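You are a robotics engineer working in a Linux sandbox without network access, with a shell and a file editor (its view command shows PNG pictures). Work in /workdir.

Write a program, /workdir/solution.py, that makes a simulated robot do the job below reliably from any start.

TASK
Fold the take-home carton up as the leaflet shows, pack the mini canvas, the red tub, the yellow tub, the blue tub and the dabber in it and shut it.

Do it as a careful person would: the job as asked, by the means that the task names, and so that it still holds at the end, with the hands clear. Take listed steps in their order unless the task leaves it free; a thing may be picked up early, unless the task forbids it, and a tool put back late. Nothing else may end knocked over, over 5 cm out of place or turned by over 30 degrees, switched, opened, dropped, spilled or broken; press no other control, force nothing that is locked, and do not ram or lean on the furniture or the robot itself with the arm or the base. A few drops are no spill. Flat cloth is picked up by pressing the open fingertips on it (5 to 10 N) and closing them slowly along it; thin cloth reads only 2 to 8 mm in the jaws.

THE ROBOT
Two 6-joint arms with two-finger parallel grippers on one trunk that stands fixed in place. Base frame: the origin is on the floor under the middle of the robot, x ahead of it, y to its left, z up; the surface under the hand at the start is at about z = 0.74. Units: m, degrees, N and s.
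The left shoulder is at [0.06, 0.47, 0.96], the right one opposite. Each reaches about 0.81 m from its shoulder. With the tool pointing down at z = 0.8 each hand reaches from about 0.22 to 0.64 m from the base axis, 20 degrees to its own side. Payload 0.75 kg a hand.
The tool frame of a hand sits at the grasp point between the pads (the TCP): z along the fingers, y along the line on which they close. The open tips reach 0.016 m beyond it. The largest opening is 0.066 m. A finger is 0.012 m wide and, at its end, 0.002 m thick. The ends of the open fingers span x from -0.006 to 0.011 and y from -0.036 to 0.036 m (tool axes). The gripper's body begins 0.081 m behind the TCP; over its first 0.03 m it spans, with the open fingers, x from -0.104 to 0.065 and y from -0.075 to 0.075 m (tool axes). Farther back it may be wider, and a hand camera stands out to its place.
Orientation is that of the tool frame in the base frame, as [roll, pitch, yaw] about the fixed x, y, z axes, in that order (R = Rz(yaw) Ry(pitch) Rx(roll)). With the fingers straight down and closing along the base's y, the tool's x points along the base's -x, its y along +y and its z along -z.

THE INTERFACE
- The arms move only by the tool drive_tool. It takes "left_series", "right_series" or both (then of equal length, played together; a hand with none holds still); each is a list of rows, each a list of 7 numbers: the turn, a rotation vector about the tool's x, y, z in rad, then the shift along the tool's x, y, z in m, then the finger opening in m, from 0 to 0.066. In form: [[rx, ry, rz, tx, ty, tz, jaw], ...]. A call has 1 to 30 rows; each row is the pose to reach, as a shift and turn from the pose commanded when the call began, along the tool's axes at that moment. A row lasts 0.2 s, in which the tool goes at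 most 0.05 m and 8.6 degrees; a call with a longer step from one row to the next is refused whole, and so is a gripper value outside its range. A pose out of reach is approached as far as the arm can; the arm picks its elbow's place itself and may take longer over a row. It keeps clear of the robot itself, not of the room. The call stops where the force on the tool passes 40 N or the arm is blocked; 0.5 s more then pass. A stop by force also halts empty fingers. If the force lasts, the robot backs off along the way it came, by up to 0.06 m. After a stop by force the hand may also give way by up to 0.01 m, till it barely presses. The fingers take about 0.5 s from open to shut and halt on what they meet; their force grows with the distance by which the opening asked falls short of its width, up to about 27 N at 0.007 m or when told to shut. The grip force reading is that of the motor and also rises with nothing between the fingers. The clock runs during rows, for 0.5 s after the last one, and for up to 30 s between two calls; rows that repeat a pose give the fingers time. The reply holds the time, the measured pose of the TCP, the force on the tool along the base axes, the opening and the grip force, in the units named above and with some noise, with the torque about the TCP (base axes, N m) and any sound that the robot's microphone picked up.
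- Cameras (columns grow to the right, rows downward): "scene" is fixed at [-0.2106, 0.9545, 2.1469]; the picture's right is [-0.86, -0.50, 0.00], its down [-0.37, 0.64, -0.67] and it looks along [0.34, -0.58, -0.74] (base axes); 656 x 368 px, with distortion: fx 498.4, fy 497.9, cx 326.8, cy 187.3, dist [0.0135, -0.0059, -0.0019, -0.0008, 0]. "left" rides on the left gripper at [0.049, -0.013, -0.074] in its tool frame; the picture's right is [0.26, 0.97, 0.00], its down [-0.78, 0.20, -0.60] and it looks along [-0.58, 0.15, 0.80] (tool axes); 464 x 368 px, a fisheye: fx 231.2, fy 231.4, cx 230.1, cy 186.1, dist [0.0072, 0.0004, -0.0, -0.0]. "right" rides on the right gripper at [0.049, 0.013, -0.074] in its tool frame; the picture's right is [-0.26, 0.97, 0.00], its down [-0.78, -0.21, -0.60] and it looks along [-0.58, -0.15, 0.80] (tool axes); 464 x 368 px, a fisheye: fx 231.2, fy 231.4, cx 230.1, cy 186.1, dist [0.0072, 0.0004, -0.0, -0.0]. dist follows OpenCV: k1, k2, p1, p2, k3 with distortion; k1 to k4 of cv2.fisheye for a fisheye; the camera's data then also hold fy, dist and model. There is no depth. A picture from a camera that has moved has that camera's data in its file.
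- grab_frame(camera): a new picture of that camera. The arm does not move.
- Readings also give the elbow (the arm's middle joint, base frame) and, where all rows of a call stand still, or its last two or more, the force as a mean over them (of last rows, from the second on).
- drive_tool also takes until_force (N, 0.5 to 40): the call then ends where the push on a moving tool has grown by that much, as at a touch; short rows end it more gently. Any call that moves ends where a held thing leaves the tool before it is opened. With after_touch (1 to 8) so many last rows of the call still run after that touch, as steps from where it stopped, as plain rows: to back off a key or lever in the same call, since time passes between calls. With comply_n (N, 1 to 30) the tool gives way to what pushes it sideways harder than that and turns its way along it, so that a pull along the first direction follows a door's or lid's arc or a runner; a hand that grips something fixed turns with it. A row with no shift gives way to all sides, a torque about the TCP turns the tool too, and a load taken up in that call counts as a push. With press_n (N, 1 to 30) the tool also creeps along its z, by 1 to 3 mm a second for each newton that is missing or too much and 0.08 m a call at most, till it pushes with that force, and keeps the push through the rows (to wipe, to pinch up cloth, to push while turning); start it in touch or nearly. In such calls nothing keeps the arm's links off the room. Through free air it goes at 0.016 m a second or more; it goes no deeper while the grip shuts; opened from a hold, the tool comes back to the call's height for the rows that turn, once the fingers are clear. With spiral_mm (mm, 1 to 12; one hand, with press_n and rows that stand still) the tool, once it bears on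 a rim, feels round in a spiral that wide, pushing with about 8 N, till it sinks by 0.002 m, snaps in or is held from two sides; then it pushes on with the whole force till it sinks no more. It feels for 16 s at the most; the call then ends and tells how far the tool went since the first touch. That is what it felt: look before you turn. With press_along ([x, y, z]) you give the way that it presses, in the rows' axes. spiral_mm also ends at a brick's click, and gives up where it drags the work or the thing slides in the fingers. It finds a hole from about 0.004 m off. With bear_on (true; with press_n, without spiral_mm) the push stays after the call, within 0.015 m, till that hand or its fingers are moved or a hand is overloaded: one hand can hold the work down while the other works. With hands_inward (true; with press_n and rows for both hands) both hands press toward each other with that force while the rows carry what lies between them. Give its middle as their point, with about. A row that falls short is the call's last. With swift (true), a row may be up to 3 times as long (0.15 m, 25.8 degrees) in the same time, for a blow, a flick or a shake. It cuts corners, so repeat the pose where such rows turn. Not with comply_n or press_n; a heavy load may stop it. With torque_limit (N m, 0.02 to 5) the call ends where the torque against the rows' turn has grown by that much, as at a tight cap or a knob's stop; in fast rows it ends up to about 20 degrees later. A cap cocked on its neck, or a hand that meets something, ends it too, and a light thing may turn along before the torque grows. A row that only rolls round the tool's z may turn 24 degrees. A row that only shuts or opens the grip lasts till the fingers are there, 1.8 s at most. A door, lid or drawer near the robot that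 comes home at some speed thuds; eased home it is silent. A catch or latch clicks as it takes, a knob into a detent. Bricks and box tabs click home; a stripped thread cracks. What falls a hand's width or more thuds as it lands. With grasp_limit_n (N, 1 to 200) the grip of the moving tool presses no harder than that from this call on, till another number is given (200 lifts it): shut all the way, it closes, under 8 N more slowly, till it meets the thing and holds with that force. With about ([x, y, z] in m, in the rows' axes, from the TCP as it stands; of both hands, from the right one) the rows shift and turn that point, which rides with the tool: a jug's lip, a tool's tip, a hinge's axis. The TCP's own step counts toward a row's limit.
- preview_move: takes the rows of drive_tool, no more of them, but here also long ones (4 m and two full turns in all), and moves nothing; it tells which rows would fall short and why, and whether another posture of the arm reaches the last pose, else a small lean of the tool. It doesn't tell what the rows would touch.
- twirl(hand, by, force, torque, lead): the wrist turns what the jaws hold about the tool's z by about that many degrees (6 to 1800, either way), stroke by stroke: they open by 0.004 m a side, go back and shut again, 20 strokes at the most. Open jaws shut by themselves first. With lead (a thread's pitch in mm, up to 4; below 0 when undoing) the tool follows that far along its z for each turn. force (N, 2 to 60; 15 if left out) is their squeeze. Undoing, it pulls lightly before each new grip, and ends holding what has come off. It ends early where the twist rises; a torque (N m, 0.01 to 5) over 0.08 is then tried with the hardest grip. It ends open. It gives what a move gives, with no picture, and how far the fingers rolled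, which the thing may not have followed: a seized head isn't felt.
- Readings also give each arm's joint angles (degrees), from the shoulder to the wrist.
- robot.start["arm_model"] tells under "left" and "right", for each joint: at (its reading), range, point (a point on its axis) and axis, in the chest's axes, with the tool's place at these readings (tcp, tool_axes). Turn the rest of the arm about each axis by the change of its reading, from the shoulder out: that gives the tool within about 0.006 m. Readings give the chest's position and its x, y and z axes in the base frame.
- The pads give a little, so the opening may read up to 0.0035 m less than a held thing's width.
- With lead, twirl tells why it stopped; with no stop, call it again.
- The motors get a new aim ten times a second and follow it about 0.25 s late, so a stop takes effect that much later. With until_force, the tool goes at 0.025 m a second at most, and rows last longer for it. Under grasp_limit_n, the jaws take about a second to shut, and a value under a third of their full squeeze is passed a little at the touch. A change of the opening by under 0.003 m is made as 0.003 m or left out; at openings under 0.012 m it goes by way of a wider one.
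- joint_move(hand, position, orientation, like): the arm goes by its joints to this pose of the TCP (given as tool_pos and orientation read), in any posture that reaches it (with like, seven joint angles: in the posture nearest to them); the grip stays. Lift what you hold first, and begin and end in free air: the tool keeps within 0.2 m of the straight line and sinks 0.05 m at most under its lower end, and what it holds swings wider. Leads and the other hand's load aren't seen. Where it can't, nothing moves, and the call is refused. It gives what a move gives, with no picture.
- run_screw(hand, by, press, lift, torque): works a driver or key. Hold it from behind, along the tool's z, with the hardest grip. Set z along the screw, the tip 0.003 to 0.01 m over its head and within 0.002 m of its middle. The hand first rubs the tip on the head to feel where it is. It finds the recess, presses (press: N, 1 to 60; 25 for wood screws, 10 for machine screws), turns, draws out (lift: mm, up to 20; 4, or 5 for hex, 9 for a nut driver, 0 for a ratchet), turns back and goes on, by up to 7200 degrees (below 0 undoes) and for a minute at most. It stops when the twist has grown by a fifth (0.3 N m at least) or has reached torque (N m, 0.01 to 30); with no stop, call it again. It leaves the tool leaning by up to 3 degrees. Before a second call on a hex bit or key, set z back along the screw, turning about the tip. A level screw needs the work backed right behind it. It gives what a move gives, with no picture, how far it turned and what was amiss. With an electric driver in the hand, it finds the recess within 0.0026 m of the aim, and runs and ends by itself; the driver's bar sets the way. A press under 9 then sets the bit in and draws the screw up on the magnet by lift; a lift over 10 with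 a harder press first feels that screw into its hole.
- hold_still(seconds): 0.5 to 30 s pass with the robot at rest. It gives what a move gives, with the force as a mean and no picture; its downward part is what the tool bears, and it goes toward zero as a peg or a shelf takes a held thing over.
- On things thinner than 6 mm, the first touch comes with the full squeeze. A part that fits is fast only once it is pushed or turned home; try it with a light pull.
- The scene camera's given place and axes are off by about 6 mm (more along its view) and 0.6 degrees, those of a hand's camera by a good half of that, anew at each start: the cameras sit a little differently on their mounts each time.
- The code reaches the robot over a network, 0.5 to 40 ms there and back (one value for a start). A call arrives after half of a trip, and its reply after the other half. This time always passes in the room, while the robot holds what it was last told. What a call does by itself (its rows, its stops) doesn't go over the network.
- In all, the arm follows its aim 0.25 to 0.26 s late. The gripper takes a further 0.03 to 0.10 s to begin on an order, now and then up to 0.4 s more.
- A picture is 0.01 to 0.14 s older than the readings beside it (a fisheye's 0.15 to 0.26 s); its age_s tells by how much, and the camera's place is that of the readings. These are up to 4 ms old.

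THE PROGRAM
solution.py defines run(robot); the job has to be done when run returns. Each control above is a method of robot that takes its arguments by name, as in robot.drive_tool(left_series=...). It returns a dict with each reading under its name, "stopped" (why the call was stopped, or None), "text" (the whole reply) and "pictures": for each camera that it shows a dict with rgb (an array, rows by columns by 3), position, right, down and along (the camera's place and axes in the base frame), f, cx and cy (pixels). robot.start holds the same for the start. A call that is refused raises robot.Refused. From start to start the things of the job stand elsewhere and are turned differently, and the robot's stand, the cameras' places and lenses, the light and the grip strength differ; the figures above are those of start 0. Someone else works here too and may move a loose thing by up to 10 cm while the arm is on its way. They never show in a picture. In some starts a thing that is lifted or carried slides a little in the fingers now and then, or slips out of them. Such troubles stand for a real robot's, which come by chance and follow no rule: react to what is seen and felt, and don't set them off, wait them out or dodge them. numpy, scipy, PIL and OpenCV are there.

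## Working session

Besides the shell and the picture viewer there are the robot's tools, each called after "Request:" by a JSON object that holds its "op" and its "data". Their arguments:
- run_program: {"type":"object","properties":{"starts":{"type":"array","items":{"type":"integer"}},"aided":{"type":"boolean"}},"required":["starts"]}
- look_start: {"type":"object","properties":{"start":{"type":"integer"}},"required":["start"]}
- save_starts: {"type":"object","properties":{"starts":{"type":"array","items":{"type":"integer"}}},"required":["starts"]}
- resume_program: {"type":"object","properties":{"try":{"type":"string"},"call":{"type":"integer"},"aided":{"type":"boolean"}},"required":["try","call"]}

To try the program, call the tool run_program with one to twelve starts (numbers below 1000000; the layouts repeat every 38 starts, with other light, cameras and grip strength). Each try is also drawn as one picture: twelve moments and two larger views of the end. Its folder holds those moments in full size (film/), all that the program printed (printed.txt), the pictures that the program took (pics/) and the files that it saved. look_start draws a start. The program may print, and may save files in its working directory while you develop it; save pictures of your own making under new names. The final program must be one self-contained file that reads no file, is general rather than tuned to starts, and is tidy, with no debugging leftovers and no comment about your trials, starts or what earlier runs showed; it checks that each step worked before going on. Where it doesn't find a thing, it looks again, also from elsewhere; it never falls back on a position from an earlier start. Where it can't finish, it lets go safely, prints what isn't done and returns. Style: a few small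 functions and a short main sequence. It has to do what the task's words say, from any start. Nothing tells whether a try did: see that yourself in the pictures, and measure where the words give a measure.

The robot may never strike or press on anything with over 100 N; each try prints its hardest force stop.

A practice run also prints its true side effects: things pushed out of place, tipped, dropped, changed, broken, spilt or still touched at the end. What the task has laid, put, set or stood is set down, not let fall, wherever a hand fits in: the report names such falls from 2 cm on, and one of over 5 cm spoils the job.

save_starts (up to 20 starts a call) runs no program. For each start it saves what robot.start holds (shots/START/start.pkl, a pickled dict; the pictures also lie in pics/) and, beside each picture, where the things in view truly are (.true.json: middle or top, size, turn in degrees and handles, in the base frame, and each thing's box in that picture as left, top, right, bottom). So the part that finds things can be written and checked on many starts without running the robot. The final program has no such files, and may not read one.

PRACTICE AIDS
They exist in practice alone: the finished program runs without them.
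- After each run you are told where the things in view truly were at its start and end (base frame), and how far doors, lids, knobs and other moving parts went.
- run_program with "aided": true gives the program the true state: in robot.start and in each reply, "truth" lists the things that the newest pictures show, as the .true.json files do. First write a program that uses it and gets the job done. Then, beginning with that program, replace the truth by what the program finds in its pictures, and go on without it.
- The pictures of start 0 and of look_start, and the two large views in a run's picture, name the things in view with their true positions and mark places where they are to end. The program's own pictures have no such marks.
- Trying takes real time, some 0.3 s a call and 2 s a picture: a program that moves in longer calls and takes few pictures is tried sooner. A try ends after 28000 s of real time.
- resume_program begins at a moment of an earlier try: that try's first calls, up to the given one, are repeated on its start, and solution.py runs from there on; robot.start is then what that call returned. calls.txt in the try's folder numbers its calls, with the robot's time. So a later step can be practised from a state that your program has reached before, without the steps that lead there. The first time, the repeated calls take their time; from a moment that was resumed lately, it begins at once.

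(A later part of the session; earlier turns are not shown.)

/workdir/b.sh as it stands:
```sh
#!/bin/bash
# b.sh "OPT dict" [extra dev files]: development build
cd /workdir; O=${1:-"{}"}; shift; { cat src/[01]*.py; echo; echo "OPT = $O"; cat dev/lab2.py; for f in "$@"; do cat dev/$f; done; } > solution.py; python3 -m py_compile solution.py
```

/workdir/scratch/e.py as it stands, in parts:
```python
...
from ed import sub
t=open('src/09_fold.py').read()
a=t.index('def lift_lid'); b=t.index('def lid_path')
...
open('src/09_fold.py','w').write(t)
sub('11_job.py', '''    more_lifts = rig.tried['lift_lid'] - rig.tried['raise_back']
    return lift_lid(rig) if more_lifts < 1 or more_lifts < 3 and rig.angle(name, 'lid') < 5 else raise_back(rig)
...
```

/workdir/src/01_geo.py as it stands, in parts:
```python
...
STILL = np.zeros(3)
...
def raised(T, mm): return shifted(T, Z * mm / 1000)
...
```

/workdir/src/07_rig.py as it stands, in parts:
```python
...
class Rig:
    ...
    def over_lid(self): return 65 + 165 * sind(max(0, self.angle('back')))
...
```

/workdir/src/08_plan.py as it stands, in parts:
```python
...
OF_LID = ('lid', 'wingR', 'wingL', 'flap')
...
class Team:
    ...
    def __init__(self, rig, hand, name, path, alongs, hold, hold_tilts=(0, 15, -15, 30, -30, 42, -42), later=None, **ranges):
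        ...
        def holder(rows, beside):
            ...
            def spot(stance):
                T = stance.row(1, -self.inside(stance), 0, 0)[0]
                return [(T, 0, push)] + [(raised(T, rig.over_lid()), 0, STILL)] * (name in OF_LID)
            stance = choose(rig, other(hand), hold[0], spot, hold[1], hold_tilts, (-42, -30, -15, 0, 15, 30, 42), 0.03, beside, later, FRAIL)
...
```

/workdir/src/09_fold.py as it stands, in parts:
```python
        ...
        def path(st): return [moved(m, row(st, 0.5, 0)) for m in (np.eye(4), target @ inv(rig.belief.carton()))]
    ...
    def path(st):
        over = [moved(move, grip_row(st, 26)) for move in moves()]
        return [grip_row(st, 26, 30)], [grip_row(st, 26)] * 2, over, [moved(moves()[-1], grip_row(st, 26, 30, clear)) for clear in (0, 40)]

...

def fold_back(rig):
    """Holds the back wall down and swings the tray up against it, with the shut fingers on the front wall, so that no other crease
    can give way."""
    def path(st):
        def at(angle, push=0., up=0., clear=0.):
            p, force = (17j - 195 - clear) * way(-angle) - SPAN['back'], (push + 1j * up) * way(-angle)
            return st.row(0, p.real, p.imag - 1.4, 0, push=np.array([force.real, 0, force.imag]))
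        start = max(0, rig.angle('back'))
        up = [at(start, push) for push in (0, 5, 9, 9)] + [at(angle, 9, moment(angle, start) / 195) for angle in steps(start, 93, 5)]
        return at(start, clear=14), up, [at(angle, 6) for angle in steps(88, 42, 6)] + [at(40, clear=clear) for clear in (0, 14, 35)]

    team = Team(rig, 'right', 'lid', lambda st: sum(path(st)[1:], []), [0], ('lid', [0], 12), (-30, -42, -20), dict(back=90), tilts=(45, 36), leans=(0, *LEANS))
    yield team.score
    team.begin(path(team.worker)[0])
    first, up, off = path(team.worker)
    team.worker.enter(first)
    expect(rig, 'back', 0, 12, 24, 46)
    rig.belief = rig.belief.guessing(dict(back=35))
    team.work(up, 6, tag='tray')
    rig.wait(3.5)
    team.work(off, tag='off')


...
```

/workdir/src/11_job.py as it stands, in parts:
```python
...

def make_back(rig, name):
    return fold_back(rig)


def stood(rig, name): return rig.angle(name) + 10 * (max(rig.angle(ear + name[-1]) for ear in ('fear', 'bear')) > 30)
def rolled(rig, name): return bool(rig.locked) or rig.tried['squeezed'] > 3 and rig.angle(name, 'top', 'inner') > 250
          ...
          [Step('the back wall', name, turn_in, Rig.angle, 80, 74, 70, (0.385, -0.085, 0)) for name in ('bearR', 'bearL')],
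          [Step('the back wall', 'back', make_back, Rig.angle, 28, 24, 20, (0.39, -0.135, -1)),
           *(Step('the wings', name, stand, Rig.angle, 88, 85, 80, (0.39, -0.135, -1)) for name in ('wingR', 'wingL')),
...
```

```bash
cd /workdir && cat > scratch/e1.py <<'EOF'
import sys
sys.path.insert(0,'scratch'); from ed import sub
sub('08_plan.py', "[(raised(T, rig.over_lid()), 0, STILL)] * (name in OF_LID)", "[(raised(T, rig.over_lid()), 0, STILL)] * (name in OF_LID and not later)")
sub('11_job.py', '''def make_back(rig, name):
    return fold_back(rig)


''', '')
sub('11_job.py', "'back', make_back,", "'back', fold_back,")
sub('09_fold.py', "def fold_back(rig):", "def fold_back(rig, _):")
EOF
python3 scratch/e1.py; cat scratch/feas2.py; grep -n "RAISE\|lid_path\|lip_row" src/*.py; sed -n 1,30p src/01_geo.py; cat src/10_pack.py
```

```text
"""python3 scratch/feas2.py 'state;plan expr' ...: planner scores over carton places (env XS, YS, YAW)"""
exec(open('/workdir/scratch/nw.py').read())
from multiprocessing import Pool
XS=eval(os.environ.get('XS','(.37,.39,.41,.43)')); YS=eval(os.environ.get('YS','(-.19,-.165,-.14,-.115,-.09)')); YAW=float(os.environ.get('YAW',0))
def rig_():
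    d=pickle.loads(pickle.load(open('/workdir/runs/064_start165/states.pkl','rb'))[321]); g=revive(Rig,d)
    g.arm={h:revive(Arm,dict(a,load=None)) for h,a in d['arm'].items()}; g.boards=[]; g.near_edge=.27; g.tried=collections.Counter(); g.bars={}; g.on_lid=None
    return g
LAST=[]
_init=Team.__init__
def init(s,*a,**k): _init(s,*a,**k); LAST.append(s)
Team.__init__=init
def one(a):
    st,op=a.split(';'); st=eval(st); g=rig_(); out=[]
    for x in XS:
        row=[]
        for y in YS:
            g.belief=Belief().placed(on_table(x,y,YAW)).guessing({**TRAY,'bearL':95,'bearR':95,**st}); LAST.clear()
            v=rating(g,eval(op,globals(),dict(g=g))); t=LAST[0] if LAST else None
            row.append(f'{max(-99,v):3.0f}'+('wh'[int(t.holder.score<t.worker.score)] if t else ' '))
            if os.environ.get('V') and t: print(x,y,*[f'{s.hand[0]} along {s.along:.0f} lean {s.lean} tilt {s.tilt} side {s.side} score {s.score:.1f};' for s in (t.worker,t.holder)])
        out.append(f'x{x:.2f} '+''.join(row))
    return a+'\n'+'\n'.join(out)
if __name__=='__main__':
    print('y',YS)
    with Pool(2) as p: R=[r.split('\n') for r in p.imap(one,sys.argv[1:])]
    W=6+4*len(YS)
    for k in range(0,len(R),6):
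        for i,rows in enumerate(zip(*R[k:k+6])): print('|'.join((r.split(';')[1][:W] if i==0 else r).ljust(W) for r in rows))
src/09_fold.py:263:def lip_row(st, wall, lip, overlap, tilt, gap, inward=0., down=0., back=0.):
src/09_fold.py:273:# Arguments of lip_row: wall, lip, overlap, tilt, gap, inward, down.
src/09_fold.py:274:RAISE = [(30, 20, 22, -45, None, 0.5, 0), (55, 12, 22, -45, None, 0.5, 0), (72, 10, 30, -48, None, 0.5, 0), (78, 10, 100, -50, None, 1, 0),
src/09_fold.py:292:    return lip_row(st, wall, lip, overlap + nearer, tilt, gap, load * max(jam, inward), load * down + press, back)
src/09_fold.py:387:def lid_path(st):
src/09_fold.py:391:    rows = [lip_row(st, wall, lid, 22, -37, None, back=back) for back in (behind_flap, 0)]
src/09_fold.py:392:    return rows + [lip_row(st, *row) for row in RAISE if row[0] + row[1] > wall + lid + 2]
src/09_fold.py:409:        rows = lid_path(st) + [lip_row(st, 90, lid - 8, 145, -46, None, 2.5, 1)] + [lid_row(st, lid, 2.5, 2, gap=gap) for gap in (0, 64)]
"""Folds the take-home carton, packs the art things in it and shuts it.

The hand cameras keep track of the carton's place, its crease angles and the arms' own errors. Each fold is made by one
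hand while the other holds the carton down, and is looked at afterwards and repeated if need be. Folded card springs
back, so every flap is taken well past the angle at which it is to stay.

Poses are 4 x 4 matrices in metres; angles are in degrees; places on the carton are in millimetres.
"""
import collections
import itertools
import re
import time

import cv2
import numpy as np
from scipy.spatial import ConvexHull
from scipy.spatial.transform import Rotation

HANDS = ('left', 'right')
X, Y, Z = np.eye(3)
OUTWARD = {'left': Y, 'right': -Y}
STILL = np.zeros(3)
TABLE_Z = 0.74


class Upset(Exception):
    """A move did not go as planned."""


class GaveUp(Exception):
# ---------------------------------------------------------------- Packing

# Each thing's place in the carton (x, y, turn), and its width between the jaws, which close along its y.
PLACES = {'mini canvas': (-35, -39, 0, 50), 'red tub': (1, 19, 90, 36), 'yellow tub': (-42, 57, 90, 36),
          'blue tub': (43, 57, 90, 36), 'dabber': (48, -28, 90, 17)}
STATIONS = [(0.32, 0.40, 0.98), (0.28, 0.2, 1.02), (0.42, 0.32, 0.97), (0.36, 0.12, 1.04)]
CONVINCING = 0.3
Load = collections.namedtuple('Load', 'name lean taken_at')


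def views_from(rig, station):
    x, y, z = station
    rig.travel({hand: pose(downward(Y), [x, 0, z] + y * OUTWARD[hand]) for hand in HANDS})
    return rig.views(HANDS)


def in_carton(rig, T):
    return abs(apply(inv(rig.belief.carton()), T[:3, 3])[:2]).max() < 0.094


def packed(rig, name):
    return name in rig.inside


def note(rig, name, score, T):
    """Keeps the place of a thing that has been made out; that of a packed one in the carton's frame, so that it moves along."""
    if score > CONVINCING and in_carton(rig, T):
        rig.inside[name] = inv(rig.belief.carton()) @ T
    elif score > CONVINCING:
        rig.things[name] = T


def sighted(rig, name, view, near, reach, size):
    """How well a thing shows near a place, and its pose on whatever it lies on."""
    view.eye = rig.belief.eye(view)
    score, T = find([view], SHAPES[name], near, reach, [0] if 'tub' in name else range(0, 360, 6), size)
    on_board = rig.off_boards(np.array([[*T[:2, 3], 0]])) < 5
    T[2, 3] = TABLE_Z + (CARD if in_carton(rig, T) else 0.006 * on_board)
    print(f' sighted {name} {score:.2f}', T[:3, 3].round(4), round(yaw_of(T)), rig.really(name, view)) #dev
    return score, T


def search(rig, name):
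    """Looks for all missing things, from one station after another and more and more widely, till this one is found."""
    yield GOOD
    for station in STATIONS * 2:
        views = views_from(rig, station)
        rig.adopt(views, [rig.belief])
        areas = [(view, [0.48, 0, 0.746] + side * OUTWARD[view.hand]) for view in views for side in (0.41, 0.1)[:1 + (station[1] < 0.35)]]
        for thing in [thing for thing in PLACES if thing not in rig.things and not packed(rig, thing)]:
            note(rig, thing, *max((sighted(rig, thing, view, near, 0.26, 0.0025) for view, near in areas), key=lambda found: found[0]))
        if name in rig.things or packed(rig, name):
            return
    raise GaveUp(f'the {name} is nowhere to be seen')


def follow(rig, name, hand, reach, size):
    """Looks for a thing where it was last seen, and forgets that place if it has gone."""
    note(rig, name, *sighted(rig, name, rig.views([hand])[0], rig.things.pop(name)[:3, 3], reach, size))
    return name in rig.things


def grasp_at(rig, hand, name, T, lean, turns=(0, 180), clear_of=()):
    """The best of the tool's poses round a thing that lies at T, after its score."""
    R, panels, options = rot(Y, lean) @ downward(Y), rig.belief.frames(), []
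    for turn in turns:
        G = T @ pose(rot(Z, turn), STILL) @ pose(R, (0.0145 if 'tub' in name else 0.0115) * Z - R @ [0.003, 0, 0.007])
        apart = min((1000 * norm((fingertips(G, OPEN) - thing[:3, 3])[:, :2]).min() - 28 for thing in clear_of), default=99)
        score = min(ease(hand, [(G,), (raised(G, 65),)]), rig.room(hand, G, panels) / 2, apart / 2)
        options.append((score - abs(solve(hand, G)[5] - rig.arm[hand].q[5]) / 60, G))
    return max(options, key=lambda option: option[0])


def taking(rig, hand, name, lean):
    others = [T for thing, T in rig.things.items() if thing != name]
    return grasp_at(rig, hand, name, rig.things[name], lean, range(0, 360, 20 if 'tub' in name else 180), others)


def nook(rig, name):
    """A thing's place in the carton, moved off the things that have come to lie near it, and further once it has been blocked."""
    def extent(thing, T): return apply(T, np.vstack([part for _, part in SHAPES[thing]])) @ ways.T

    (x, y, turn, _), ways = PLACES[name], np.array([[cosd(a), sind(a), 0] for a in range(0, 360, 15)])
    T = pose(rot(Z, turn), [x / 1000, y / 1000, CARD])
    for thing, there in rig.inside.items():
        apart = extent(name, T).min(0) - extent(thing, there).max(0)
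        T = shifted(T, ways[apart.argmax()] * np.clip(0.6 * (0.018 + 0.014 * rig.tried['blocked'] - apart.max()), 0, 0.016))
    return rig.belief.carton() @ pose(T[:3, :3], np.clip(T[:3, 3], [-0.046, -0.039, 0], [0.05, 0.063, CARD]))


def putting(rig, hand, name, lean):
    return grasp_at(rig, hand, name, nook(rig, name), lean)


def check_grip(arm):
    if not 0.011 < arm.gap < PLACES[arm.load.name][3] / 1000 + 0.005:
        arm.load = None
        raise Upset('nothing is in the jaws')


def pick(rig, name):
    """Homes in on a thing by the hand's camera and lifts it, leaning as the hand will have to in the carton."""
    options = [(putting(rig, hand, name, lean)[0] - abs(lean) / 10, hand, lean) for hand in HANDS for lean in (0, -15, 15, -27, 27)]
    score, hand, lean = max((min(score, taking(rig, hand, name, lean)[0] + 4), hand, lean) for score, hand, lean in options)
    yield score
    arm, jaw = rig.arm[hand], min(OPEN, PLACES[name][3] / 1000 + 0.024)
    print(f' pick {name} {hand} lean {lean} take {taking(rig, hand, name, lean)[0]:.1f} put {putting(rig, hand, name, lean)[0]:.1f}') #dev
    for height, reach, size, leeway in ((120, 0.13, 0.002, 0.04), (45, 0.04, 0.001, 0.02)):
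        was = rig.things[name]
        rig.travel({hand: rig.above(taking(rig, hand, name, lean)[1], height)})
        if not follow(rig, name, hand, reach, size) or norm((rig.things[name] - was)[:3, 3]) > leeway:
            return
    G = raised(taking(rig, hand, name, lean)[1], -1.5 * min(3, rig.tried['missed']))
    rig.enter({hand: (raised(G, 24), jaw, STILL)})
    rig.drive({hand: [(G, jaw, STILL)]}, 0.012)
    rig.state('low', hand) #dev
    if arm.force[2] > 6:  # fingertips that bear on the board would drag it along as they shut
        G = raised(G, 3)
        rig.drive({hand: [(G, jaw, STILL)]})
    rig.tried['missed'] += 1
    del rig.things[name]
    arm.load = Load(name, lean, G)
    rig.drive({hand: [(G, 0, STILL)] * 2}, grasp_limit_n=14)
    rig.state('grip', hand) #dev
    check_grip(arm)
    rig.drive({hand: [(raised(G, mm), 0, STILL) for mm in (8, 50)]})
    check_grip(arm)


def set_down(rig, hand, G):
    """Lowers what a hand holds till it stands, lets go of it and lifts the hand."""
    arm = rig.arm[hand]
    rig.enter({hand: (raised(G, 26), 0, STILL)})
    rig.drive({hand: [(raised(G, 4), 0, STILL), (raised(G, -1), 0, -1.5 * Z)]}, 0.012)
    rig.state('down', hand) #dev
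    check_grip(arm)
    if (rig.tool(hand) - G)[2, 3] > 0.0085 and in_carton(rig, G) and rig.tried['blocked'] < 2:
        rig.tried['blocked'] += 1
        raise Upset(f'the {arm.load.name} has landed on something')
    jaw, arm.load = arm.gap + 0.012, None
    rig.drive({hand: [(raised(G, -1), jaw, -1.5 * Z)] * 2})
    rig.drive({hand: [(raised(G, 10), jaw, STILL), (raised(G, 55), jaw, STILL), (raised(G, 75), OPEN, STILL)]})


def place(rig, hand):
    arm = rig.arm[hand]
    name, lean, _ = arm.load
    yield GOOD
    rig.travel({hand: rig.above(putting(rig, hand, name, lean)[1], 65)})
    check_grip(arm)
    rig.check(other(hand), hand)
    G = putting(rig, hand, name, lean)[1]
    set_down(rig, hand, G)
    rig.things[name] = on_table(*apply(G, TIP)[:2], 0)
    follow(rig, name, hand, 0.04, 0.0015)


def pack(rig, name):
    """The next action toward having a thing in the carton."""
    for hand, arm in rig.arm.items():
        if arm.load:
            return place(rig, hand)
    if rig.belief.tipped:
        return set_on_base(rig)
    return pick(rig, name) if name in rig.things else search(rig, name)
```

```bash
cd /workdir && cat src/03_model.py src/05_track.py; sed -n 120,200p runs/071_start165/log.txt | tail -45
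```

```text
# ---------------------------------------------------------------- The carton's build
# Its frame lies under the middle of the base, with y toward the lid. L and R are its left and right as seen from the front
# wall; fear and bear are the front and back ears.

CARD = 0.0028
SPAN = dict(side=48.5, front=48.2, top=6.8, inner=44.6, back=48., lid=183.2, wing=40.6, flap=38.7)
SLOTS = [np.array([(k * 33, -92.1), (k * 69.5, -92.1), (k * 69.5, -87.3), (k * 33, -87.3)][::-k]) / 1000 for k in (-1, 1)]


def cut_blank():
    """For each panel its parent, a point on its crease, the crease's axis and its outline on the flat blank."""
    middle = dict(base=(None, 0, 1, [(91.5, -96.5), (91.5, 96.5)]),
                  front=('base', -96.5, -1, [(93.6, -144.7), (93.6, -96.5)]),
                  top=('front', -144.7, -1, [(89.7, -151.5), (90, -144.7)]),
                  inner=('top', -151.5, -1, [(32.5, -196.1), (35, -199), (66, -199), (68.5, -196.1), (86.6, -196.1), (89.7, -151.5)]),
                  back=('base', 96.5, 1, [(92, 96.5), (92, 144.5)]),
                  lid=('back', 144.5, 1, [(86.7, 144.5), (86.7, 327.7)]),
                  flap=('lid', 327.7, 1, [(81.5, 327.7), (69.5, 366.4)]))
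    right = dict(side=('base', (91.5, 0), (0, -1), [(91.5, -93.3), (140, -93.3), (140, 93.3), (91.5, 93.3)]),
                 fear=('side', (0, -93.3), (-1, 0), [(95.3, -152), (128, -152), (138.1, -133), (138.1, -93.3), (95.3, -93.3)]),
                 bear=('side', (0, 93.3), (1, 0), [(95.3, 93.3), (138.1, 93.3), (138.1, 128), (128, 147.1), (95.3, 147.1)]),
                 wing=('lid', (86.7, 0), (0, -1), [(86.7, 149.2), (97, 152.4), (107, 160.6), (117, 173.6), (127.3, 193), (127.3, 304.5), (86.7, 320.2)]))
    panels = {name: (parent, (0, y), (sense, 0), half + [(-u, v) for u, v in half[::-1]]) for name, (parent, y, sense, half) in middle.items()}
    for (end, k), (name, (parent, point, axis, outline)) in itertools.product((('L', -1), ('R', 1)), right.items()):
        panels[name + end] = parent + end * (parent in right), (k * point[0], point[1]), (axis[0], k * axis[1]), [(k * u, v) for u, v in outline][::k]
    return {name: (parent, np.array([*point, 500 * CARD]) / 1000, np.array([*axis, 0.]), np.array(outline) / 1000)
            for name, (parent, point, axis, outline) in panels.items()}


PANELS = cut_blank()
NAMES = list(PANELS)
HINGES = NAMES[1:]


def lineage(name):
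    return [] if name == 'base' else lineage(PANELS[name][0]) + [name]


def fold(angles, tipped=False):
    """Each panel's pose in the carton's frame at these crease angles. A tipped carton lies on its back wall, with the base in the air."""
    frames = {'base': about(*PANELS['back'][1:3], -angles['back']) if tipped else np.eye(4)}
    for name in HINGES:
        parent, point, axis, _ = PANELS[name]
        frames[name] = frames[parent] @ about(point, axis, angles.get(name, 0.))
    return frames


def hull(outline):
    """Outward normals and distances of the lines that bound an outline."""
    planes = ConvexHull(outline).equations
    return planes[:, :2], -planes[:, 2]


def beyond(bounds, points):
    """How far points lie outside a hull, seen from above; below 0 inside it."""
    return (points[..., :2] @ bounds[0].T - bounds[1]).max(-1)


MOVED_BY = np.array([[hinge in lineage(name) for hinge in HINGES] for name in NAMES])
HULLS = [hull(PANELS[name][3]) for name in NAMES]


def border_points():
    """Points along the panels' borders: panel, place, outward normal, and the panel that is creased on there (or -1)."""
    found = []
    for i, name in enumerate(NAMES):
        for outline in [PANELS[name][3]] + SLOTS * (name == 'base'):
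            for a, b in zip(outline, np.roll(outline, -1, 0)):
                out, count = unit([(b - a)[1], -(b - a)[0]]), round(norm(b - a) / 0.005)
                for p in a + np.outer(np.arange(count) + 0.5, b - a) / max(count, 1):
                    joined = [j for j, bounds in enumerate(HULLS) if j != i and beyond(bounds, p + 0.0005 * out) < 0]
                    if not joined or joined[0] > i:
                        found += [(i, (*p, z), (*out, 0), joined[0] if joined else -1) for z in (0, CARD)]
    return [np.array(column) for column in zip(*found)]


EDGE_PANEL, EDGE_POINT, EDGE_OUT, EDGE_CREASE = border_points()


def panel_hits(frames, eye, points):
    """For each panel, where the line of sight to each point meets it (1 is at the point), or inf."""
    hits = np.full((len(NAMES), len(points)), np.inf)
    for i, bounds in enumerate(HULLS):
        start = apply(inv(frames[i]), eye)
        ray = apply(inv(frames[i]), points) - start
        for z in (0.0003, CARD - 0.0003):
            t = (z - start[2]) / np.where(abs(ray[:, 2]) < 1e-9, 1e-9, ray[:, 2])
            hits[i] = np.minimum(hits[i], np.where((beyond(bounds, start + ray * t[:, None]) < -0.0003) & (t > 0), t, np.inf))
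    return hits


# ---------------------------------------------------------------- Keeping track of the carton

# An arm's errors are each joint's play, which changes with every move, each joint's lasting offset, and a lasting shift.
PLAY = np.radians([0.12, 0.12, 0.08, 0.2, 0.3, 0.15])
LASTING = np.r_[np.radians([0.7, 0.5, 0.6, 2.2, 1.6, 2]), 0.0022, 0.0022, 0.002]
DRIFT = 0.015


def by_errors(hand, q):
    """The tool's turn and shift for each of an arm's errors."""
    J = jacobian(hand, q)
    return np.c_[J, J, np.eye(6, 3, -3)]


class Belief:
    """A Kalman filter over the carton's pose, its crease angles and the errors of both arms."""
    ANGLES, ARM = slice(6, 20), {'left': slice(20, 35), 'right': slice(35, 50)}

    def __init__(self):
        self.start, self.tipped, self.x = on_table(0, 0, 0), False, np.zeros(50)
        self.P = np.diag(np.square([0.003] * 20 + [*PLAY, *LASTING] * 2))
        self.views, self.score, self.edges, self.found = None, 0., np.zeros(len(NAMES)), np.zeros(len(NAMES))

    @property
    def share(self): return self.found.sum() / (self.edges.sum() + 5)
    def carton(self): return turned(self.start, self.x[:3], self.x[3:6])
    def angles(self): return dict(zip(HINGES, np.degrees(self.x[self.ANGLES])))
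    def frames(self): return self.carton() @ np.array([*fold(self.angles(), self.tipped).values()])
    def loosen(self, part, sd): self.P[part, part] += np.diag(np.square(sd))

    def stir(self, hand, share):
        """Allows for a move that has changed this share of an arm's play."""
        kept = np.ones_like(self.x)
        kept[self.ARM[hand]][:6] = np.sqrt(1 - share)
        self.x, self.P = self.x * kept, self.P * np.outer(kept, kept)
        self.loosen(self.ARM[hand], np.sqrt(share) * np.r_[PLAY, DRIFT * LASTING])

    def points(self):
        frames = self.frames()[EDGE_PANEL]
        return np.einsum('nij,nj->ni', frames[:, :3, :3], EDGE_POINT) + frames[:, :3, 3]

    def anew(self, parts=(), values=(), sds=()):
        """A copy with some parts of the state set afresh."""
        new = Belief()
        new.start, new.tipped, new.x, new.P = self.start, self.tipped, self.x.copy(), self.P.copy()
        for i, value, sd in zip(parts, values, sds):
            new.P[i, :] = new.P[:, i] = 0
            new.x[i], new.P[i, i] = value, sd ** 2
        return new

    def guessing(self, guess, sd=7):
        """A copy with some crease angles, and perhaps whether the carton is tipped, set afresh."""
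        names = [name for name in HINGES if name in guess]
        new = self.anew([6 + HINGES.index(name) for name in names], np.radians([guess[name] for name in names]), [np.radians(sd)] * len(names))
        new.tipped = guess.get('tipped', self.tipped)
        return new

    def jostled(self, shift):
        """A copy in which the carton may have been pushed by about this much."""
        new = self.anew()
        new.loosen(slice(2, 5), [5 * shift, shift, shift])
        return new

    def placed(self, T, shift=0.012, turn=3):
        """A copy in which the carton lies flat on the table within about this much of a pose."""
        new = self.anew(range(6), [0] * 6, [0.003, 0.003, np.radians(turn), shift, shift, 0.0003])
        new.start = on_table(*T[:2, 3], yaw_of(T))
        return new

    def true_tool(self, hand, T, q, sense=1):
        """Where a tool that is read at T really is; with sense -1, the reverse."""
        error = sense * by_errors(hand, q) @ self.x[self.ARM[hand]]
        return turned(T, error[:3], error[3:])

    def eye(self, view):
        return self.true_tool(view.hand, view.read, view.q) @ view.camera.mount

    def sight(self, view):
        """The edges in view: pixel, normal, kind (face, far side of a cut, fold, flat crease), whether they lie against the
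        table, the derivative of their shift by the state, their panel and their weight."""
        frames, eye, project = self.frames(), self.eye(view), view.camera.project
        R, top, crease = frames[EDGE_PANEL, :3, :3], EDGE_POINT[:, 2] > 0, EDGE_CREASE >= 0
        bend = np.where(crease, self.x[5 + EDGE_CREASE], 0)
        out, up = np.einsum('nij,nj->ni', R, EDGE_OUT), R[:, :, 2] * np.where(top, 1, -1)[:, None]
        p = self.points() - out * (top * np.tan(np.clip(bend, 0, 2.1) / 2) * CARD / 2)[:, None]
        uv, far = project(p, eye), norm(eye[:3, 3] - p)
        face, cut = (((eye[:3, 3] - p) * normal).sum(1) / far > 0.05 for normal in (up, out))
        k = np.flatnonzero((face | cut & ~crease) & (uv > 3).all(1) & (uv < np.subtract(view.rgb.shape[1::-1], 4)).all(1) & (p[:, 2] > TABLE_Z - 0.02))
        k = k[view.fingers[uv[k, 1].astype(int), uv[k, 0].astype(int)] == 0]
        hits = panel_hits(frames, eye[:3, 3], p[k])
        for own in (EDGE_PANEL, np.where(crease, EDGE_CREASE, EDGE_PANEL)):
            hits[own[k], np.arange(len(k))] = np.inf
        clear = hits.min(0) > 1 - 0.0005 / far[k]
        k, backed = k[clear], np.isfinite(hits.min(0)[clear])
        p, uv, face, cut, crease, bend, out, up = (a[k] for a in (p, uv, face, cut, crease, bend, out, up))
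        by_shift = np.stack([(project(p + 1e-4 * e, eye) - uv) / 1e-4 for e in np.eye(3)], -1)
        along = np.einsum('nij,nj->ni', by_shift, np.cross(up, out))
        normal = along[:, ::-1] * [1, -1] / norm(along)[:, None]
        normal *= np.sign(np.einsum('ni,nij,nj->n', normal, by_shift, np.where(face[:, None], out, up)))[:, None]
        g = np.einsum('ni,nij->nj', normal, by_shift)
        J = np.zeros((len(k), len(self.x)))
        J[:, :6] = np.c_[np.cross(p - self.carton()[:3, 3], g), g]
        for j, name in enumerate(HINGES):
            sense = MOVED_BY[EDGE_PANEL[k], j] - 1. * (self.tipped and name == 'back')
            J[:, 6 + j] = sense * (np.cross(p - apply(frames[j + 1], PANELS[name][1]), g) @ frames[j + 1, :3, :3] @ PANELS[name][2])
        J[:, self.ARM[view.hand]] = -np.c_[np.cross(p - view.read[:3, 3], g), g] @ by_errors(view.hand, view.q)
        kind = np.where(crease, np.where(abs(bend) < 0.45, 3, 2), np.where(face, np.where(cut | ~backed, 0, 2), 1))
        thin = abs((g * up).sum(1)) * CARD < 2.5
        outline = ~backed & (kind != 3) & (~cut | crease | thin & (p[:, 2] > TABLE_Z + 0.015))
        weight = np.clip(norm(along) / 800, 0, 1) * ~(thin & (kind == 1)) * np.array([1, 0.5, 0.5, 0.25])[kind]
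        return [a[weight > 0] for a in (uv, normal, kind, outline, J, EDGE_PANEL[k], weight)]

    def fitted(self, view, offset=0., doubts=(1, 0.6, 0.35, 0.2)):
        """A copy that is fitted to a picture, with each panel's edges in view, those that were found, and a score to compare guesses by."""
        new, info = self.anew(), np.linalg.inv(self.P)
        new.x += offset
        for doubt in (*doubts, 0.12, 0.07, 0.04, 0, 0):
            uv, normal, kind, outline, J, panel, weight = new.sight(view)
            if len(uv) < 15:
                return self.anew()
            sd = np.clip(doubt * np.sqrt(((J @ self.P) * J).sum(1)), 0, 20) + 0.8
            d, strength, hidden = view.edge_profiles(uv, normal, kind, outline, int(min(40, 2.5 * np.percentile(sd, 90))))
            before, after = np.roll(strength, 1, 1), np.roll(strength, -1, 1)
            likely = ((strength >= before) & (strength > after) & (abs(d) < d[-1])) * np.clip((strength - 0.012) / 0.08, 0, 1) * (1 + strength)
            at = d + (d[1] - d[0]) * np.clip((after - before) / (2 * (2 * strength - before - after) + 1e-6), -0.5, 0.5)
            weight, change = weight * ~hidden, np.zeros_like(self.x)
            for _ in range(4):
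                pull = likely * np.exp(-0.5 * ((at - (J @ change)[:, None]) / sd[:, None]) ** 2)
                total = pull.sum(1)
                trust = weight / (total + 0.15) / (2 * sd) ** 2
                A = J.T @ (J * (trust * total)[:, None]) + info
                change = np.linalg.solve(A, J.T @ (trust * (pull * at).sum(1)) - info @ (new.x - self.x))
            new.x += change
        P, moved = np.linalg.inv(A), new.x - self.x
        new.edges, new.found = (np.bincount(panel, part, len(NAMES)) for part in (weight, weight * (total > 0.15)))
        new.P, new.score = (P + P.T) / 2, (1.7 * new.found - 0.7 * new.edges).sum() - 0.5 * moved @ info @ moved
        new.debug = uv, normal, kind, hidden, total, (pull * at).sum(1) / (total + 1e-9) #dev
        return new

    def refitted(self, view):
        """The card's parallel edges look alike, so a poor fit is tried again with the carton shifted each way."""
        fit = self.fitted(view)
        shifts = [np.r_[STILL, k * axis, np.zeros(44)] for axis in fit.carton().T[:2, :3] for k in (-0.01, 0.01) if fit.share < 0.78]
        return max([fit] + [self.fitted(view, fit.x - self.x + shift, (0.35, 0.2)) for shift in shifts], key=lambda belief: belief.score)

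    def seeing(self, views, with_care=False):
        """A copy that is fitted to those of the pictures that bear it out."""
        new, fits = self.anew(), []
        for view in views:
            fits.append(new.refitted(view) if with_care else new.fitted(view))
            new = fits[-1] if fits[-1].share > 0.45 else new
        new.views = views
        new.score, new.edges, new.found = (sum(parts) for parts in zip(*((fit.score, fit.edges, fit.found) for fit in fits)))
        new.fits = " ".join(f"{fit.share:.2f}x{fit.edges.sum():.0f}" for fit in fits) #dev
        return new

    def mended(self, views, fixed):
        """This fitted belief, or a clearly better one with other angles for the panels that fit worst."""
        best, lack = self, (self.edges - 1.3 * self.found) * [name in HINGES and name not in fixed for name in NAMES]
        for i in [i for i in lack.argsort()[:-3:-1] if lack[i] > 3]:
            name, angle = NAMES[i], best.angles()[NAMES[i]]
            guesses = [{name: angle + more} for more in (0, -14, 14, -30, 30, -48, 60, 90) if -25 < angle + more < 115 or not more]
            guesses += [dict(front=front, top=top, inner=2) for front in (12, 32, 52) for top in (5, 28, 55, 80) if name == 'inner']
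            same, *others = (best.guessing(guess, 6).seeing(views) for guess in guesses)
            rivals = [rival for rival in others if rival.found[i] > max(same.found[i] + 4, 0.75 * rival.edges[i]) and rival.score > same.score + 6]
            best = max(rivals, key=lambda belief: belief.score, default=same if same.found[i] > best.found[i] + 4 else best)
        return best


 #550 down | r [-36 -39  5] e[-2 -0 0] F[0 1 6] gap 49.3/12 | back=32 | [0.384, -0.175, 0.741] -1.0 0
 sighted mini canvas 0.71 [ 0.3409 -0.2113  0.7428] -6 true [0.346, -0.214, 0.751] -6.0
  -> 553 t=736 [ 0.382 -0.172] -2 top=91(81) inner=91(98)  tilt 0
== mark 553 red tub
 here -43.2; (0,0,0) 9.7
MOVE haul [ 0.385 -0.085] 0
 stances sideL r along 20 lean -8 tilt 0 side 1 score 13.6;
 see 555 r 0.78 0.78x179 top+10 inner-7 bearL+4 bearR+4
 see 563 lr 0.74 0.76x37 0.74x252 top+9 inner-8 flap+5
  -> 563 t=749 [ 0.389 -0.086] 0 top=90(81) inner=90(98) flap=72(67)  tilt 0
== mark 563 red tub
ACT red tub pick 8.9
 pick red tub left lean -27 take 13.1 put 11.6
 sighted red tub 0.58 [0.3215 0.4655 0.746 ] 0 true [0.326, 0.466, 0.756] -173.0
 sighted red tub 0.59 [0.3205 0.4655 0.746 ] 0 true [0.326, 0.466, 0.756] -173.0
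 #570 low | l [-72 556 11] e[-2 1 -1] F[-3 2 4] gap 60.1/0 | | [0.393, -0.091, 0.741] -1.0 0
 #571 grip | l [-71 555 10] e[-1 0 -2] F[-2 1 3] gap 35.3/13 | | [0.393, -0.091, 0.741] -1.0 0
  -> 572 t=760 [ 0.389 -0.086] 0 top=90(81) inner=90(98)  tilt 0
== mark 572 red tub
ACT red tub place 4
 see 575 rl 0.86 0.79x44 0.86x155 top+9 inner-7
 #578 down | l [1 13 8] e[-0 -2 0] F[-7 10 5] gap 35.3/13 | | [0.393, -0.091, 0.741] -1.0 0
 sighted red tub 0.56 [ 0.3893 -0.0729  0.7428] 0 true [0.393, -0.072, 0.753] 15.0
  -> 581 t=771 [ 0.388 -0.088] -1 top=90(81) inner=90(98)  tilt 0
== mark 581 yellow tub
ACT yellow tub pick 12.4
 pick yellow tub left lean -15 take 13.8 put 13.9
 sighted yellow tub 0.59 [0.3295 0.395  0.746 ] 0 true [0.335, 0.395, 0.756] -133.0
 sighted yellow tub 0.57 [0.3295 0.395  0.746 ] 0 true [0.335, 0.395, 0.756] -133.0
 #588 low | l [-60 480 12] e[4 -2 1] F[2 1 4] gap 60.1/0 | | [0.393, -0.091, 0.741] -1.0 0
 #589 grip | l [-60 479 11] e[4 -2 -0] F[2 1 3] gap 34.9/13 | | [0.393, -0.091, 0.741] -1.0 0
  -> 590 t=782 [ 0.388 -0.088] -1 top=90(81) inner=90(98)  tilt 0
== mark 590 yellow tub
ACT yellow tub place 4
 see 593 rl 0.85 0.80x44 0.85x218 top+9 inner-8
 #596 down | l [-43 56  8] e[-1 1 1] F[-2 2 7] gap 34.9/13 | | [0.393, -0.091, 0.741] -1.0 0
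 sighted yellow tub 0.52 [ 0.3477 -0.0309  0.7428] 0 true [0.351, -0.03, 0.753] -124.0
  -> 599 t=791 [ 0.388 -0.09 ] -1 top=90(81) inner=90(98)  tilt 0
== mark 599 blue tub
ACT blue tub pick 4.2
 pick blue tub left lean -15 take 13.8 put 5.7
 sighted blue tub 0.56 [0.338  0.3245 0.746 ] 0 true [0.344, 0.323, 0.756] -93.0
 sighted blue tub 0.57 [0.338  0.3235 0.746 ] 0 true [0.344, 0.323, 0.756] -93.0
 #606 low | l [-56 409 11] e[-2 -2 -0] F[1 -1 3] gap 59.8/0 | | [0.393, -0.091, 0.741] -1.0 0
 #607 grip | l [-56 409 10] e[-2 -2 -1] F[1 0 5] gap 34.9/13 | | [0.393, -0.091, 0.741] -1.0 0
```

```bash
cd /workdir && XS='(.37,.39,.41,.43)' YS='(-.19,-.165,-.14,-.115,-.09,-.065)' python3 scratch/feas2.py "dict();fold_back(g,0)" "dict(back=34);stand(g,'wingR')" "dict(back=34,wingR=55);stand(g,'wingR')" "dict(back=34,wingR=95);stand(g,'wingL')" "dict(back=34,wingR=95,wingL=50);stand(g,'wingL')" "dict(back=34,wingR=95,wingL=95);stand(g,'flap')" "dict(back=34,wingR=95,wingL=95,flap=50);stand(g,'flap')" ; ./b.sh "dict(log=1,until=2600)"
```

```text
y (-0.19, -0.165, -0.14, -0.115, -0.09, -0.065)
fold_back(g,0)                |stand(g,'wingR')              |stand(g,'wingR')              |stand(g,'wingL')              |stand(g,'wingL')              |stand(g,'flap')               
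x0.37  10h 10h 10h 10h 10h 10h|x0.37  -3w  2w  5h  5h  5h  4h|x0.37   7h  8h  8h  6w  6w  5h|x0.37   2w  1h  2w  2w -0w -2h|x0.37  -1w -1w -1w -0w  0w  0w|x0.37   7h  7h  7h  7h  7h  6h
x0.39  10h 10h 10h 10h 10h 10h|x0.39  -9w -2w  2w  5h  5h  4h|x0.39   6w  8h  8h  8h  8h  5h|x0.39   4h  4h  4h  3h  0w -7w|x0.39   5h  5h  4w  6w  3h  4h|x0.39   7h  7h  7h  7h  7h  6h
x0.41  11h 10h 10h 10h 10h 10h|x0.41 -39w -9w -3w  2w  4h  3h|x0.41   5w  6w  8h  8h  8h  5h|x0.41   4h  4h  4h -2h -3h -7w|x0.41   5h  5h  4h  4w  5h  1h|x0.41   7h  7h  7h  7h  6h  4h
x0.43  11h 10h 10h 10h 10h 10h|x0.43 -51w-39w-12w -3w  1w  1h|x0.43   3w  6w  6w  8h  5h  4h|x0.43   4h  4h  0w  0w -7w-13h|x0.43   5h  4h  4h  6h  4h -1h|x0.43   7h  7h  7h  7h  6h  3h
stand(g,'flap')               
x0.37   6h  9w  9h  9h  9h  6h
x0.39   7h  7h  9w  9h  7h  6h
x0.41   7h  7h  6h  9h  6h  4h
x0.43   8w  7h  6h  6h  6h  1h
```

Request:
{"op": "run_program", "data": {"starts": [228,229,230,231,232,233,234,235,236,237,238,239], "aided": true}}

```text
start 228: the program ran to its end; ended at 958 s after 742 calls; force stops 0; side effects: none; picture: runs/072_start228/film.png
truly, at the start (base frame, m): take-home carton middle [0.484, -0.184, 0.741], turned 19.0 degrees; mini canvas middle [0.512, -0.541, 0.754], turned -134.0 degrees; take-home carton inside top [0.483, -0.182, 0.743], turned 19.0 degrees; red tub middle [0.449, 0.401, 0.756], turned -155.0 degrees; yellow tub middle [0.479, 0.336, 0.756], turned -115.0 degrees; blue tub middle [0.51, 0.27, 0.756], turned -75.0 degrees; dabber middle [0.433, -0.458, 0.754], turned -44.0 degrees; take-home carton left lid wing middle [0.307, 0.01, 0.741], turned to 0.0 degrees (shut 90.0, open 0.0); take-home carton lid middle [0.408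, 0.04, 0.741], turned to 0.0 degrees (shut 90.0, open 0.0); take-home carton lid flap middle [0.373, 0.145, 0.741], turned to 0.0 degrees (shut 90.0, open 0.0); take-home carton left side middle [0.374, -0.221, 0.741], turned to 0.0 degrees (shut 90.0, open 0.0); take-home carton left back ear middle [0.336, -0.107, 0.741], turned to 0.0 degrees (shut 90.0, open 0.0); take-home carton right lid wing middle [0.507, 0.077, 0.741], turned to 0.0 degrees (shut 90.0, open 0.0); take-home carton back wall middle [0.445, -0.069, 0.741], turned to -0.0 degrees (shut 90.0, open 0.0); take-home carton left front ear middle [0.413, -0.337, 0.741], turned to -0.0 degrees (shut 90.0, open 0.0); take-home carton front wall middle [0.522, -0.298, 0.741], turned to -0.0 degrees (shut 90.0, open 0.0)
truly, at the end (base frame, m): take-home carton middle [0.377, -0.097, 0.741], turned 1.0 degrees; take-home carton inside top [0.376, -0.095, 0.743], turned 1.0 degrees; take-home carton wall top middle [0.379, -0.19, 0.79], turned to 81.7 degrees (shut 90.0, open 0.0); take-home carton left front ear middle [0.316, -0.192, 0.766], turned to 89.6 degrees (shut 90.0, open 0.0); take-home carton front wall middle [0.379, -0.194, 0.766], turned to 89.5 degrees (shut 90.0, open 0.0); take-home carton inner wall middle [0.379, -0.187, 0.767], turned to 97.3 degrees (shut 90.0, open 0.0); tub board middle [0.49, 0.332, 0.749], turned -155.0 degrees; take-home carton left side middle [0.285, -0.099, 0.766], turned to 89.5 degrees (shut 90.0, open 0.0); take-home carton lid middle [0.376, -0.091, 0.786], turned to 93.6 degrees (shut 90.0, open 0.0); take-home carton left lid wing middle [0.291, -0.095, 0.767], turned to 94.0 degrees (shut 90.0, open 0.0); canvas board middle [0.469, -0.5, 0.749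], turned -134.0 degrees; take-home carton right side middle [0.468, -0.095, 0.766], turned to 89.5 degrees (shut 90.0, open 0.0); take-home carton left back ear middle [0.309, -0.006, 0.766], turned to 90.9 degrees (shut 90.0, open 0.0); take-home carton back wall middle [0.374, 0.0, 0.766], turned to 88.4 degrees (shut 90.0, open 0.0)
truly, parts that move: take-home carton left lid wing turns from 90 (shut) to 0 (open) degrees: 0 at the start, 0 to 172 on the way, 94 at the end; take-home carton lid turns from 90 (shut) to 0 (open) degrees: 0 at the start, -1.5 to 93.6 on the way, 93.6 at the end; take-home carton lid flap turns from 90 (shut) to 0 (open) degrees: 0 at the start, 0 to 120 on the way, 86.3 at the end; take-home carton left side turns from 90 (shut) to 0 (open) degrees: 0 at the start, 0 to 142.1 on the way, 89.5 at the end; take-home carton left back ear turns from 90 (shut) to 0 (open) degrees: 0 at the start, -16.2 to 172 on the way, 90.9 at the end; take-home carton right lid wing turns from 90 (shut) to 0 (open) degrees: 0 at the start, 0 to 172 on the way, 95.4 at the end; take-home carton back wall turns from 90 (shut) to 0 (open) degrees: -0 at the start, -0.2 to 91.6 on the way, 88.4 at the end; take-home carton left front ear turns from 90 (shut) to 0 (open) degrees: -0 at the start, -16.3 to 137.8 on the way, 89.6 at the end

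start 229: the program ran to its end; ended at 904 s after 714 calls; force stops 0; side effects: none; picture: runs/072_start229/film.png
truly, at the start (base frame, m): take-home carton middle [0.439, -0.062, 0.741], turned 16.0 degrees; mini canvas middle [0.466, -0.38, 0.754], turned 76.0 degrees; take-home carton inside top [0.439, -0.06, 0.743], turned 16.0 degrees; red tub middle [0.318, 0.373, 0.756], turned -61.0 degrees; yellow tub middle [0.381, 0.409, 0.756], turned -21.0 degrees; blue tub middle [0.443, 0.444, 0.756], turned 19.0 degrees; dabber middle [0.576, -0.412, 0.754], turned 166.0 degrees; take-home carton left side middle [0.328, -0.093, 0.741], turned to 0.0 degrees (shut 90.0, open 0.0); take-home carton left front ear middle [0.361, -0.211, 0.741], turned to -0.0 degrees (shut 90.0, open 0.0); take-home carton left back ear middle [0.296, 0.023, 0.741], turned to 0.0 degrees (shut 90.0, open 0.0); take-home carton left lid wing middle [0.273, 0.141, 0.741], turned to 0.0 degrees (shut 90.0, open 0.0); take-home carton front wall middle [0.472, -0.178, 0.741], turned to -0.0 degrees (shut 90.0, open 0.0); take-home carton lid middle [0.376, 0.166, 0.741], turned to 0.0 degrees (shut 90.0, open 0.0); take-home carton wall top middle [0.479, -0.204, 0.741], turned to -0.0 degrees (shut 90.0, open 0.0); take-home carton back wall middle [0.407, 0.055, 0.741], turned to -0.0 degrees (shut 90.0, open 0.0); take-home carton lid flap middle [0.346, 0.273, 0.741], turned to 0.0 degrees (shut 90.0, open 0.0)
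truly, at the end (base frame, m): take-home carton middle [0.38, -0.088, 0.741], turned 3.0 degrees; take-home carton inside top [0.38, -0.086, 0.743], turned 3.0 degrees; take-home carton wall top middle [0.384, -0.181, 0.79], turned to 79.7 degrees (shut 90.0, open 0.0); tub board middle [0.384, 0.42, 0.749], turned -61.0 degrees; take-home carton front wall middle [0.384, -0.185, 0.766], turned to 89.5 degrees (shut 90.0, open 0.0); take-home carton inner wall middle [0.384, -0.178, 0.767], turned to 99.3 degrees (shut 90.0, open 0.0); canvas board middle [0.524, -0.394, 0.749], turned 76.0 degrees; take-home carton lid middle [0.379, -0.081, 0.786], turned to 94.3 degrees (shut 90.0, open 0.0); take-home carton left side middle [0.288, -0.092, 0.766], turned to 89.5 degrees (shut 90.0, open 0.0); take-home carton left lid wing middle [0.294, -0.088, 0.767], turned to 95.4 degrees (shut 90.0, open 0.0); take-home carton right side middle [0.471, -0.084, 0.766], turned to 89.5 degrees (shut 90.0, open 0.0); take-home carton back wall middle [0.375, 0.009, 0.766], turned to 87.7 degrees (shut 90.0, open 0.0); take-home carton left back ear middle [0.311, 0.002, 0.766], turned to 89.9 degrees (shut 90.0, open 0.0)
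truly, parts that move: take-home carton left side turns from 90 (shut) to 0 (open) degrees: 0 at the start, 0 to 139.9 on the way, 89.5 at the end; take-home carton left front ear turns from 90 (shut) to 0 (open) degrees: -0 at the start, -11.2 to 140.2 on the way, 89.6 at the end; take-home carton left back ear turns from 90 (shut) to 0 (open) degrees: 0 at the start, -11.1 to 172 on the way, 89.9 at the end; take-home carton left lid wing turns from 90 (shut) to 0 (open) degrees: 0 at the start, 0 to 172 on the way, 95.4 at the end; take-home carton front wall turns from 90 (shut) to 0 (open) degrees: -0 at the start, -0 to 94.4 on the way, 89.5 at the end; take-home carton lid turns from 90 (shut) to 0 (open) degrees: 0 at the start, -1.5 to 94.3 on the way, 94.3 at the end; take-home carton wall top turns from 90 (shut) to 0 (open) degrees: -0 at the start, -1.6 to 101.3 on the way, 79.7 at the end; take-home carton back wall turns from 90 (shut) to 0 (open) degrees: -0 at the start, -0.2 to 91 on the way, 87.7 at the end

start 230: the program ran to its end; ended at 953 s after 728 calls; force stops 0; side effects: none; picture: runs/072_start230/film.png
truly, at the start (base frame, m): take-home carton middle [0.442, -0.051, 0.741], turned -16.0 degrees; mini canvas middle [0.51, -0.366, 0.754], turned 70.0 degrees; take-home carton inside top [0.443, -0.049, 0.743], turned -16.0 degrees; red tub middle [0.523, 0.503, 0.756], turned 144.0 degrees; yellow tub middle [0.481, 0.445, 0.756], turned -176.0 degrees; blue tub middle [0.438, 0.387, 0.756], turned -136.0 degrees; dabber middle [0.617, -0.409, 0.754], turned 160.0 degrees; take-home carton left side middle [0.331, -0.019, 0.741], turned to 0.0 degrees (shut 90.0, open 0.0); take-home carton left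 front ear middle [0.298, -0.137, 0.741], turned to -0.0 degrees (shut 90.0, open 0.0); take-home carton front wall middle [0.409, -0.167, 0.741], turned to -0.0 degrees (shut 90.0, open 0.0); take-home carton wall top middle [0.402, -0.193, 0.741], turned to -0.0 degrees (shut 90.0, open 0.0); take-home carton inner wall middle [0.394, -0.219, 0.741], turned to 0.0 degrees (shut 90.0, open 0.0); take-home carton left back ear middle [0.364, 0.096, 0.741], turned to 0.0 degrees (shut 90.0, open 0.0); take-home carton left lid wing middle [0.406, 0.208, 0.741], turned to 0.0 degrees (shut 90.0, open 0.0); take-home carton back wall middle [0.475, 0.065, 0.741], turned to -0.0 degrees (shut 90.0, open 0.0); take-home carton right side middle [0.553, -0.082, 0.741], turned to 0.0 degrees (shut 90.0, open 0.0)
truly, at the end (base frame, m): take-home carton middle [0.394, -0.104, 0.741], turned 0.0 degrees; take-home carton inside top [0.394, -0.102, 0.743], turned 0.0 degrees; take-home carton wall top middle [0.394, -0.197, 0.79], turned to 83.8 degrees (shut 90.0, open 0.0); take-home carton front wall middle [0.394, -0.2, 0.766], turned to 89.4 degrees (shut 90.0, open 0.0); take-home carton inner wall middle [0.394, -0.193, 0.767], turned to 95.3 degrees (shut 90.0, open 0.0); tub board middle [0.473, 0.438, 0.749], turned 139.0 degrees; take-home carton lid middle [0.394, -0.097, 0.786], turned to 93.6 degrees (shut 90.0, open 0.0); take-home carton left side middle [0.302, -0.104, 0.766], turned to 89.5 degrees (shut 90.0, open 0.0); take-home carton left lid wing middle [0.308, -0.1, 0.767], turned to 94.0 degrees (shut 90.0, open 0.0); canvas board middle [0.566, -0.386, 0.749], turned 70.0 degrees; take-home carton right side middle [0.485, -0.103, 0.766], turned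 to 89.5 degrees (shut 90.0, open 0.0); take-home carton left back ear middle [0.328, -0.011, 0.766], turned to 90.8 degrees (shut 90.0, open 0.0); take-home carton back wall middle [0.393, -0.006, 0.766], turned to 88.4 degrees (shut 90.0, open 0.0)
truly, parts that move: take-home carton left side turns from 90 (shut) to 0 (open) degrees: 0 at the start, 0 to 146.6 on the way, 89.5 at the end; take-home carton left front ear turns from 90 (shut) to 0 (open) degrees: -0 at the start, -27.9 to 133.2 on the way, 89.6 at the end; take-home carton front wall turns from 90 (shut) to 0 (open) degrees: -0 at the start, -0 to 92.2 on the way, 89.4 at the end; take-home carton wall top turns from 90 (shut) to 0 (open) degrees: -0 at the start, -0.2 to 103.7 on the way, 83.8 at the end; take-home carton inner wall turns from 90 (shut) to 0 (open) degrees: 0 at the start, 0 to 99.7 on the way, 95.3 at the end; take-home carton left back ear turns from 90 (shut) to 0 (open) degrees: 0 at the start, -27.9 to 172 on the way, 90.8 at the end; take-home carton left lid wing turns from 90 (shut) to 0 (open) degrees: 0 at the start, 0 to 172 on the way, 94 at the end; take-home carton back wall turns from 90 (shut) to 0 (open) degrees: -0 at the start, -0.2 to 91.5 on the way, 88.4 at the end

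start 231: the program ran to its end; ended at 1005 s after 743 calls; force stops 0; side effects: none; picture: runs/072_start231/film.png
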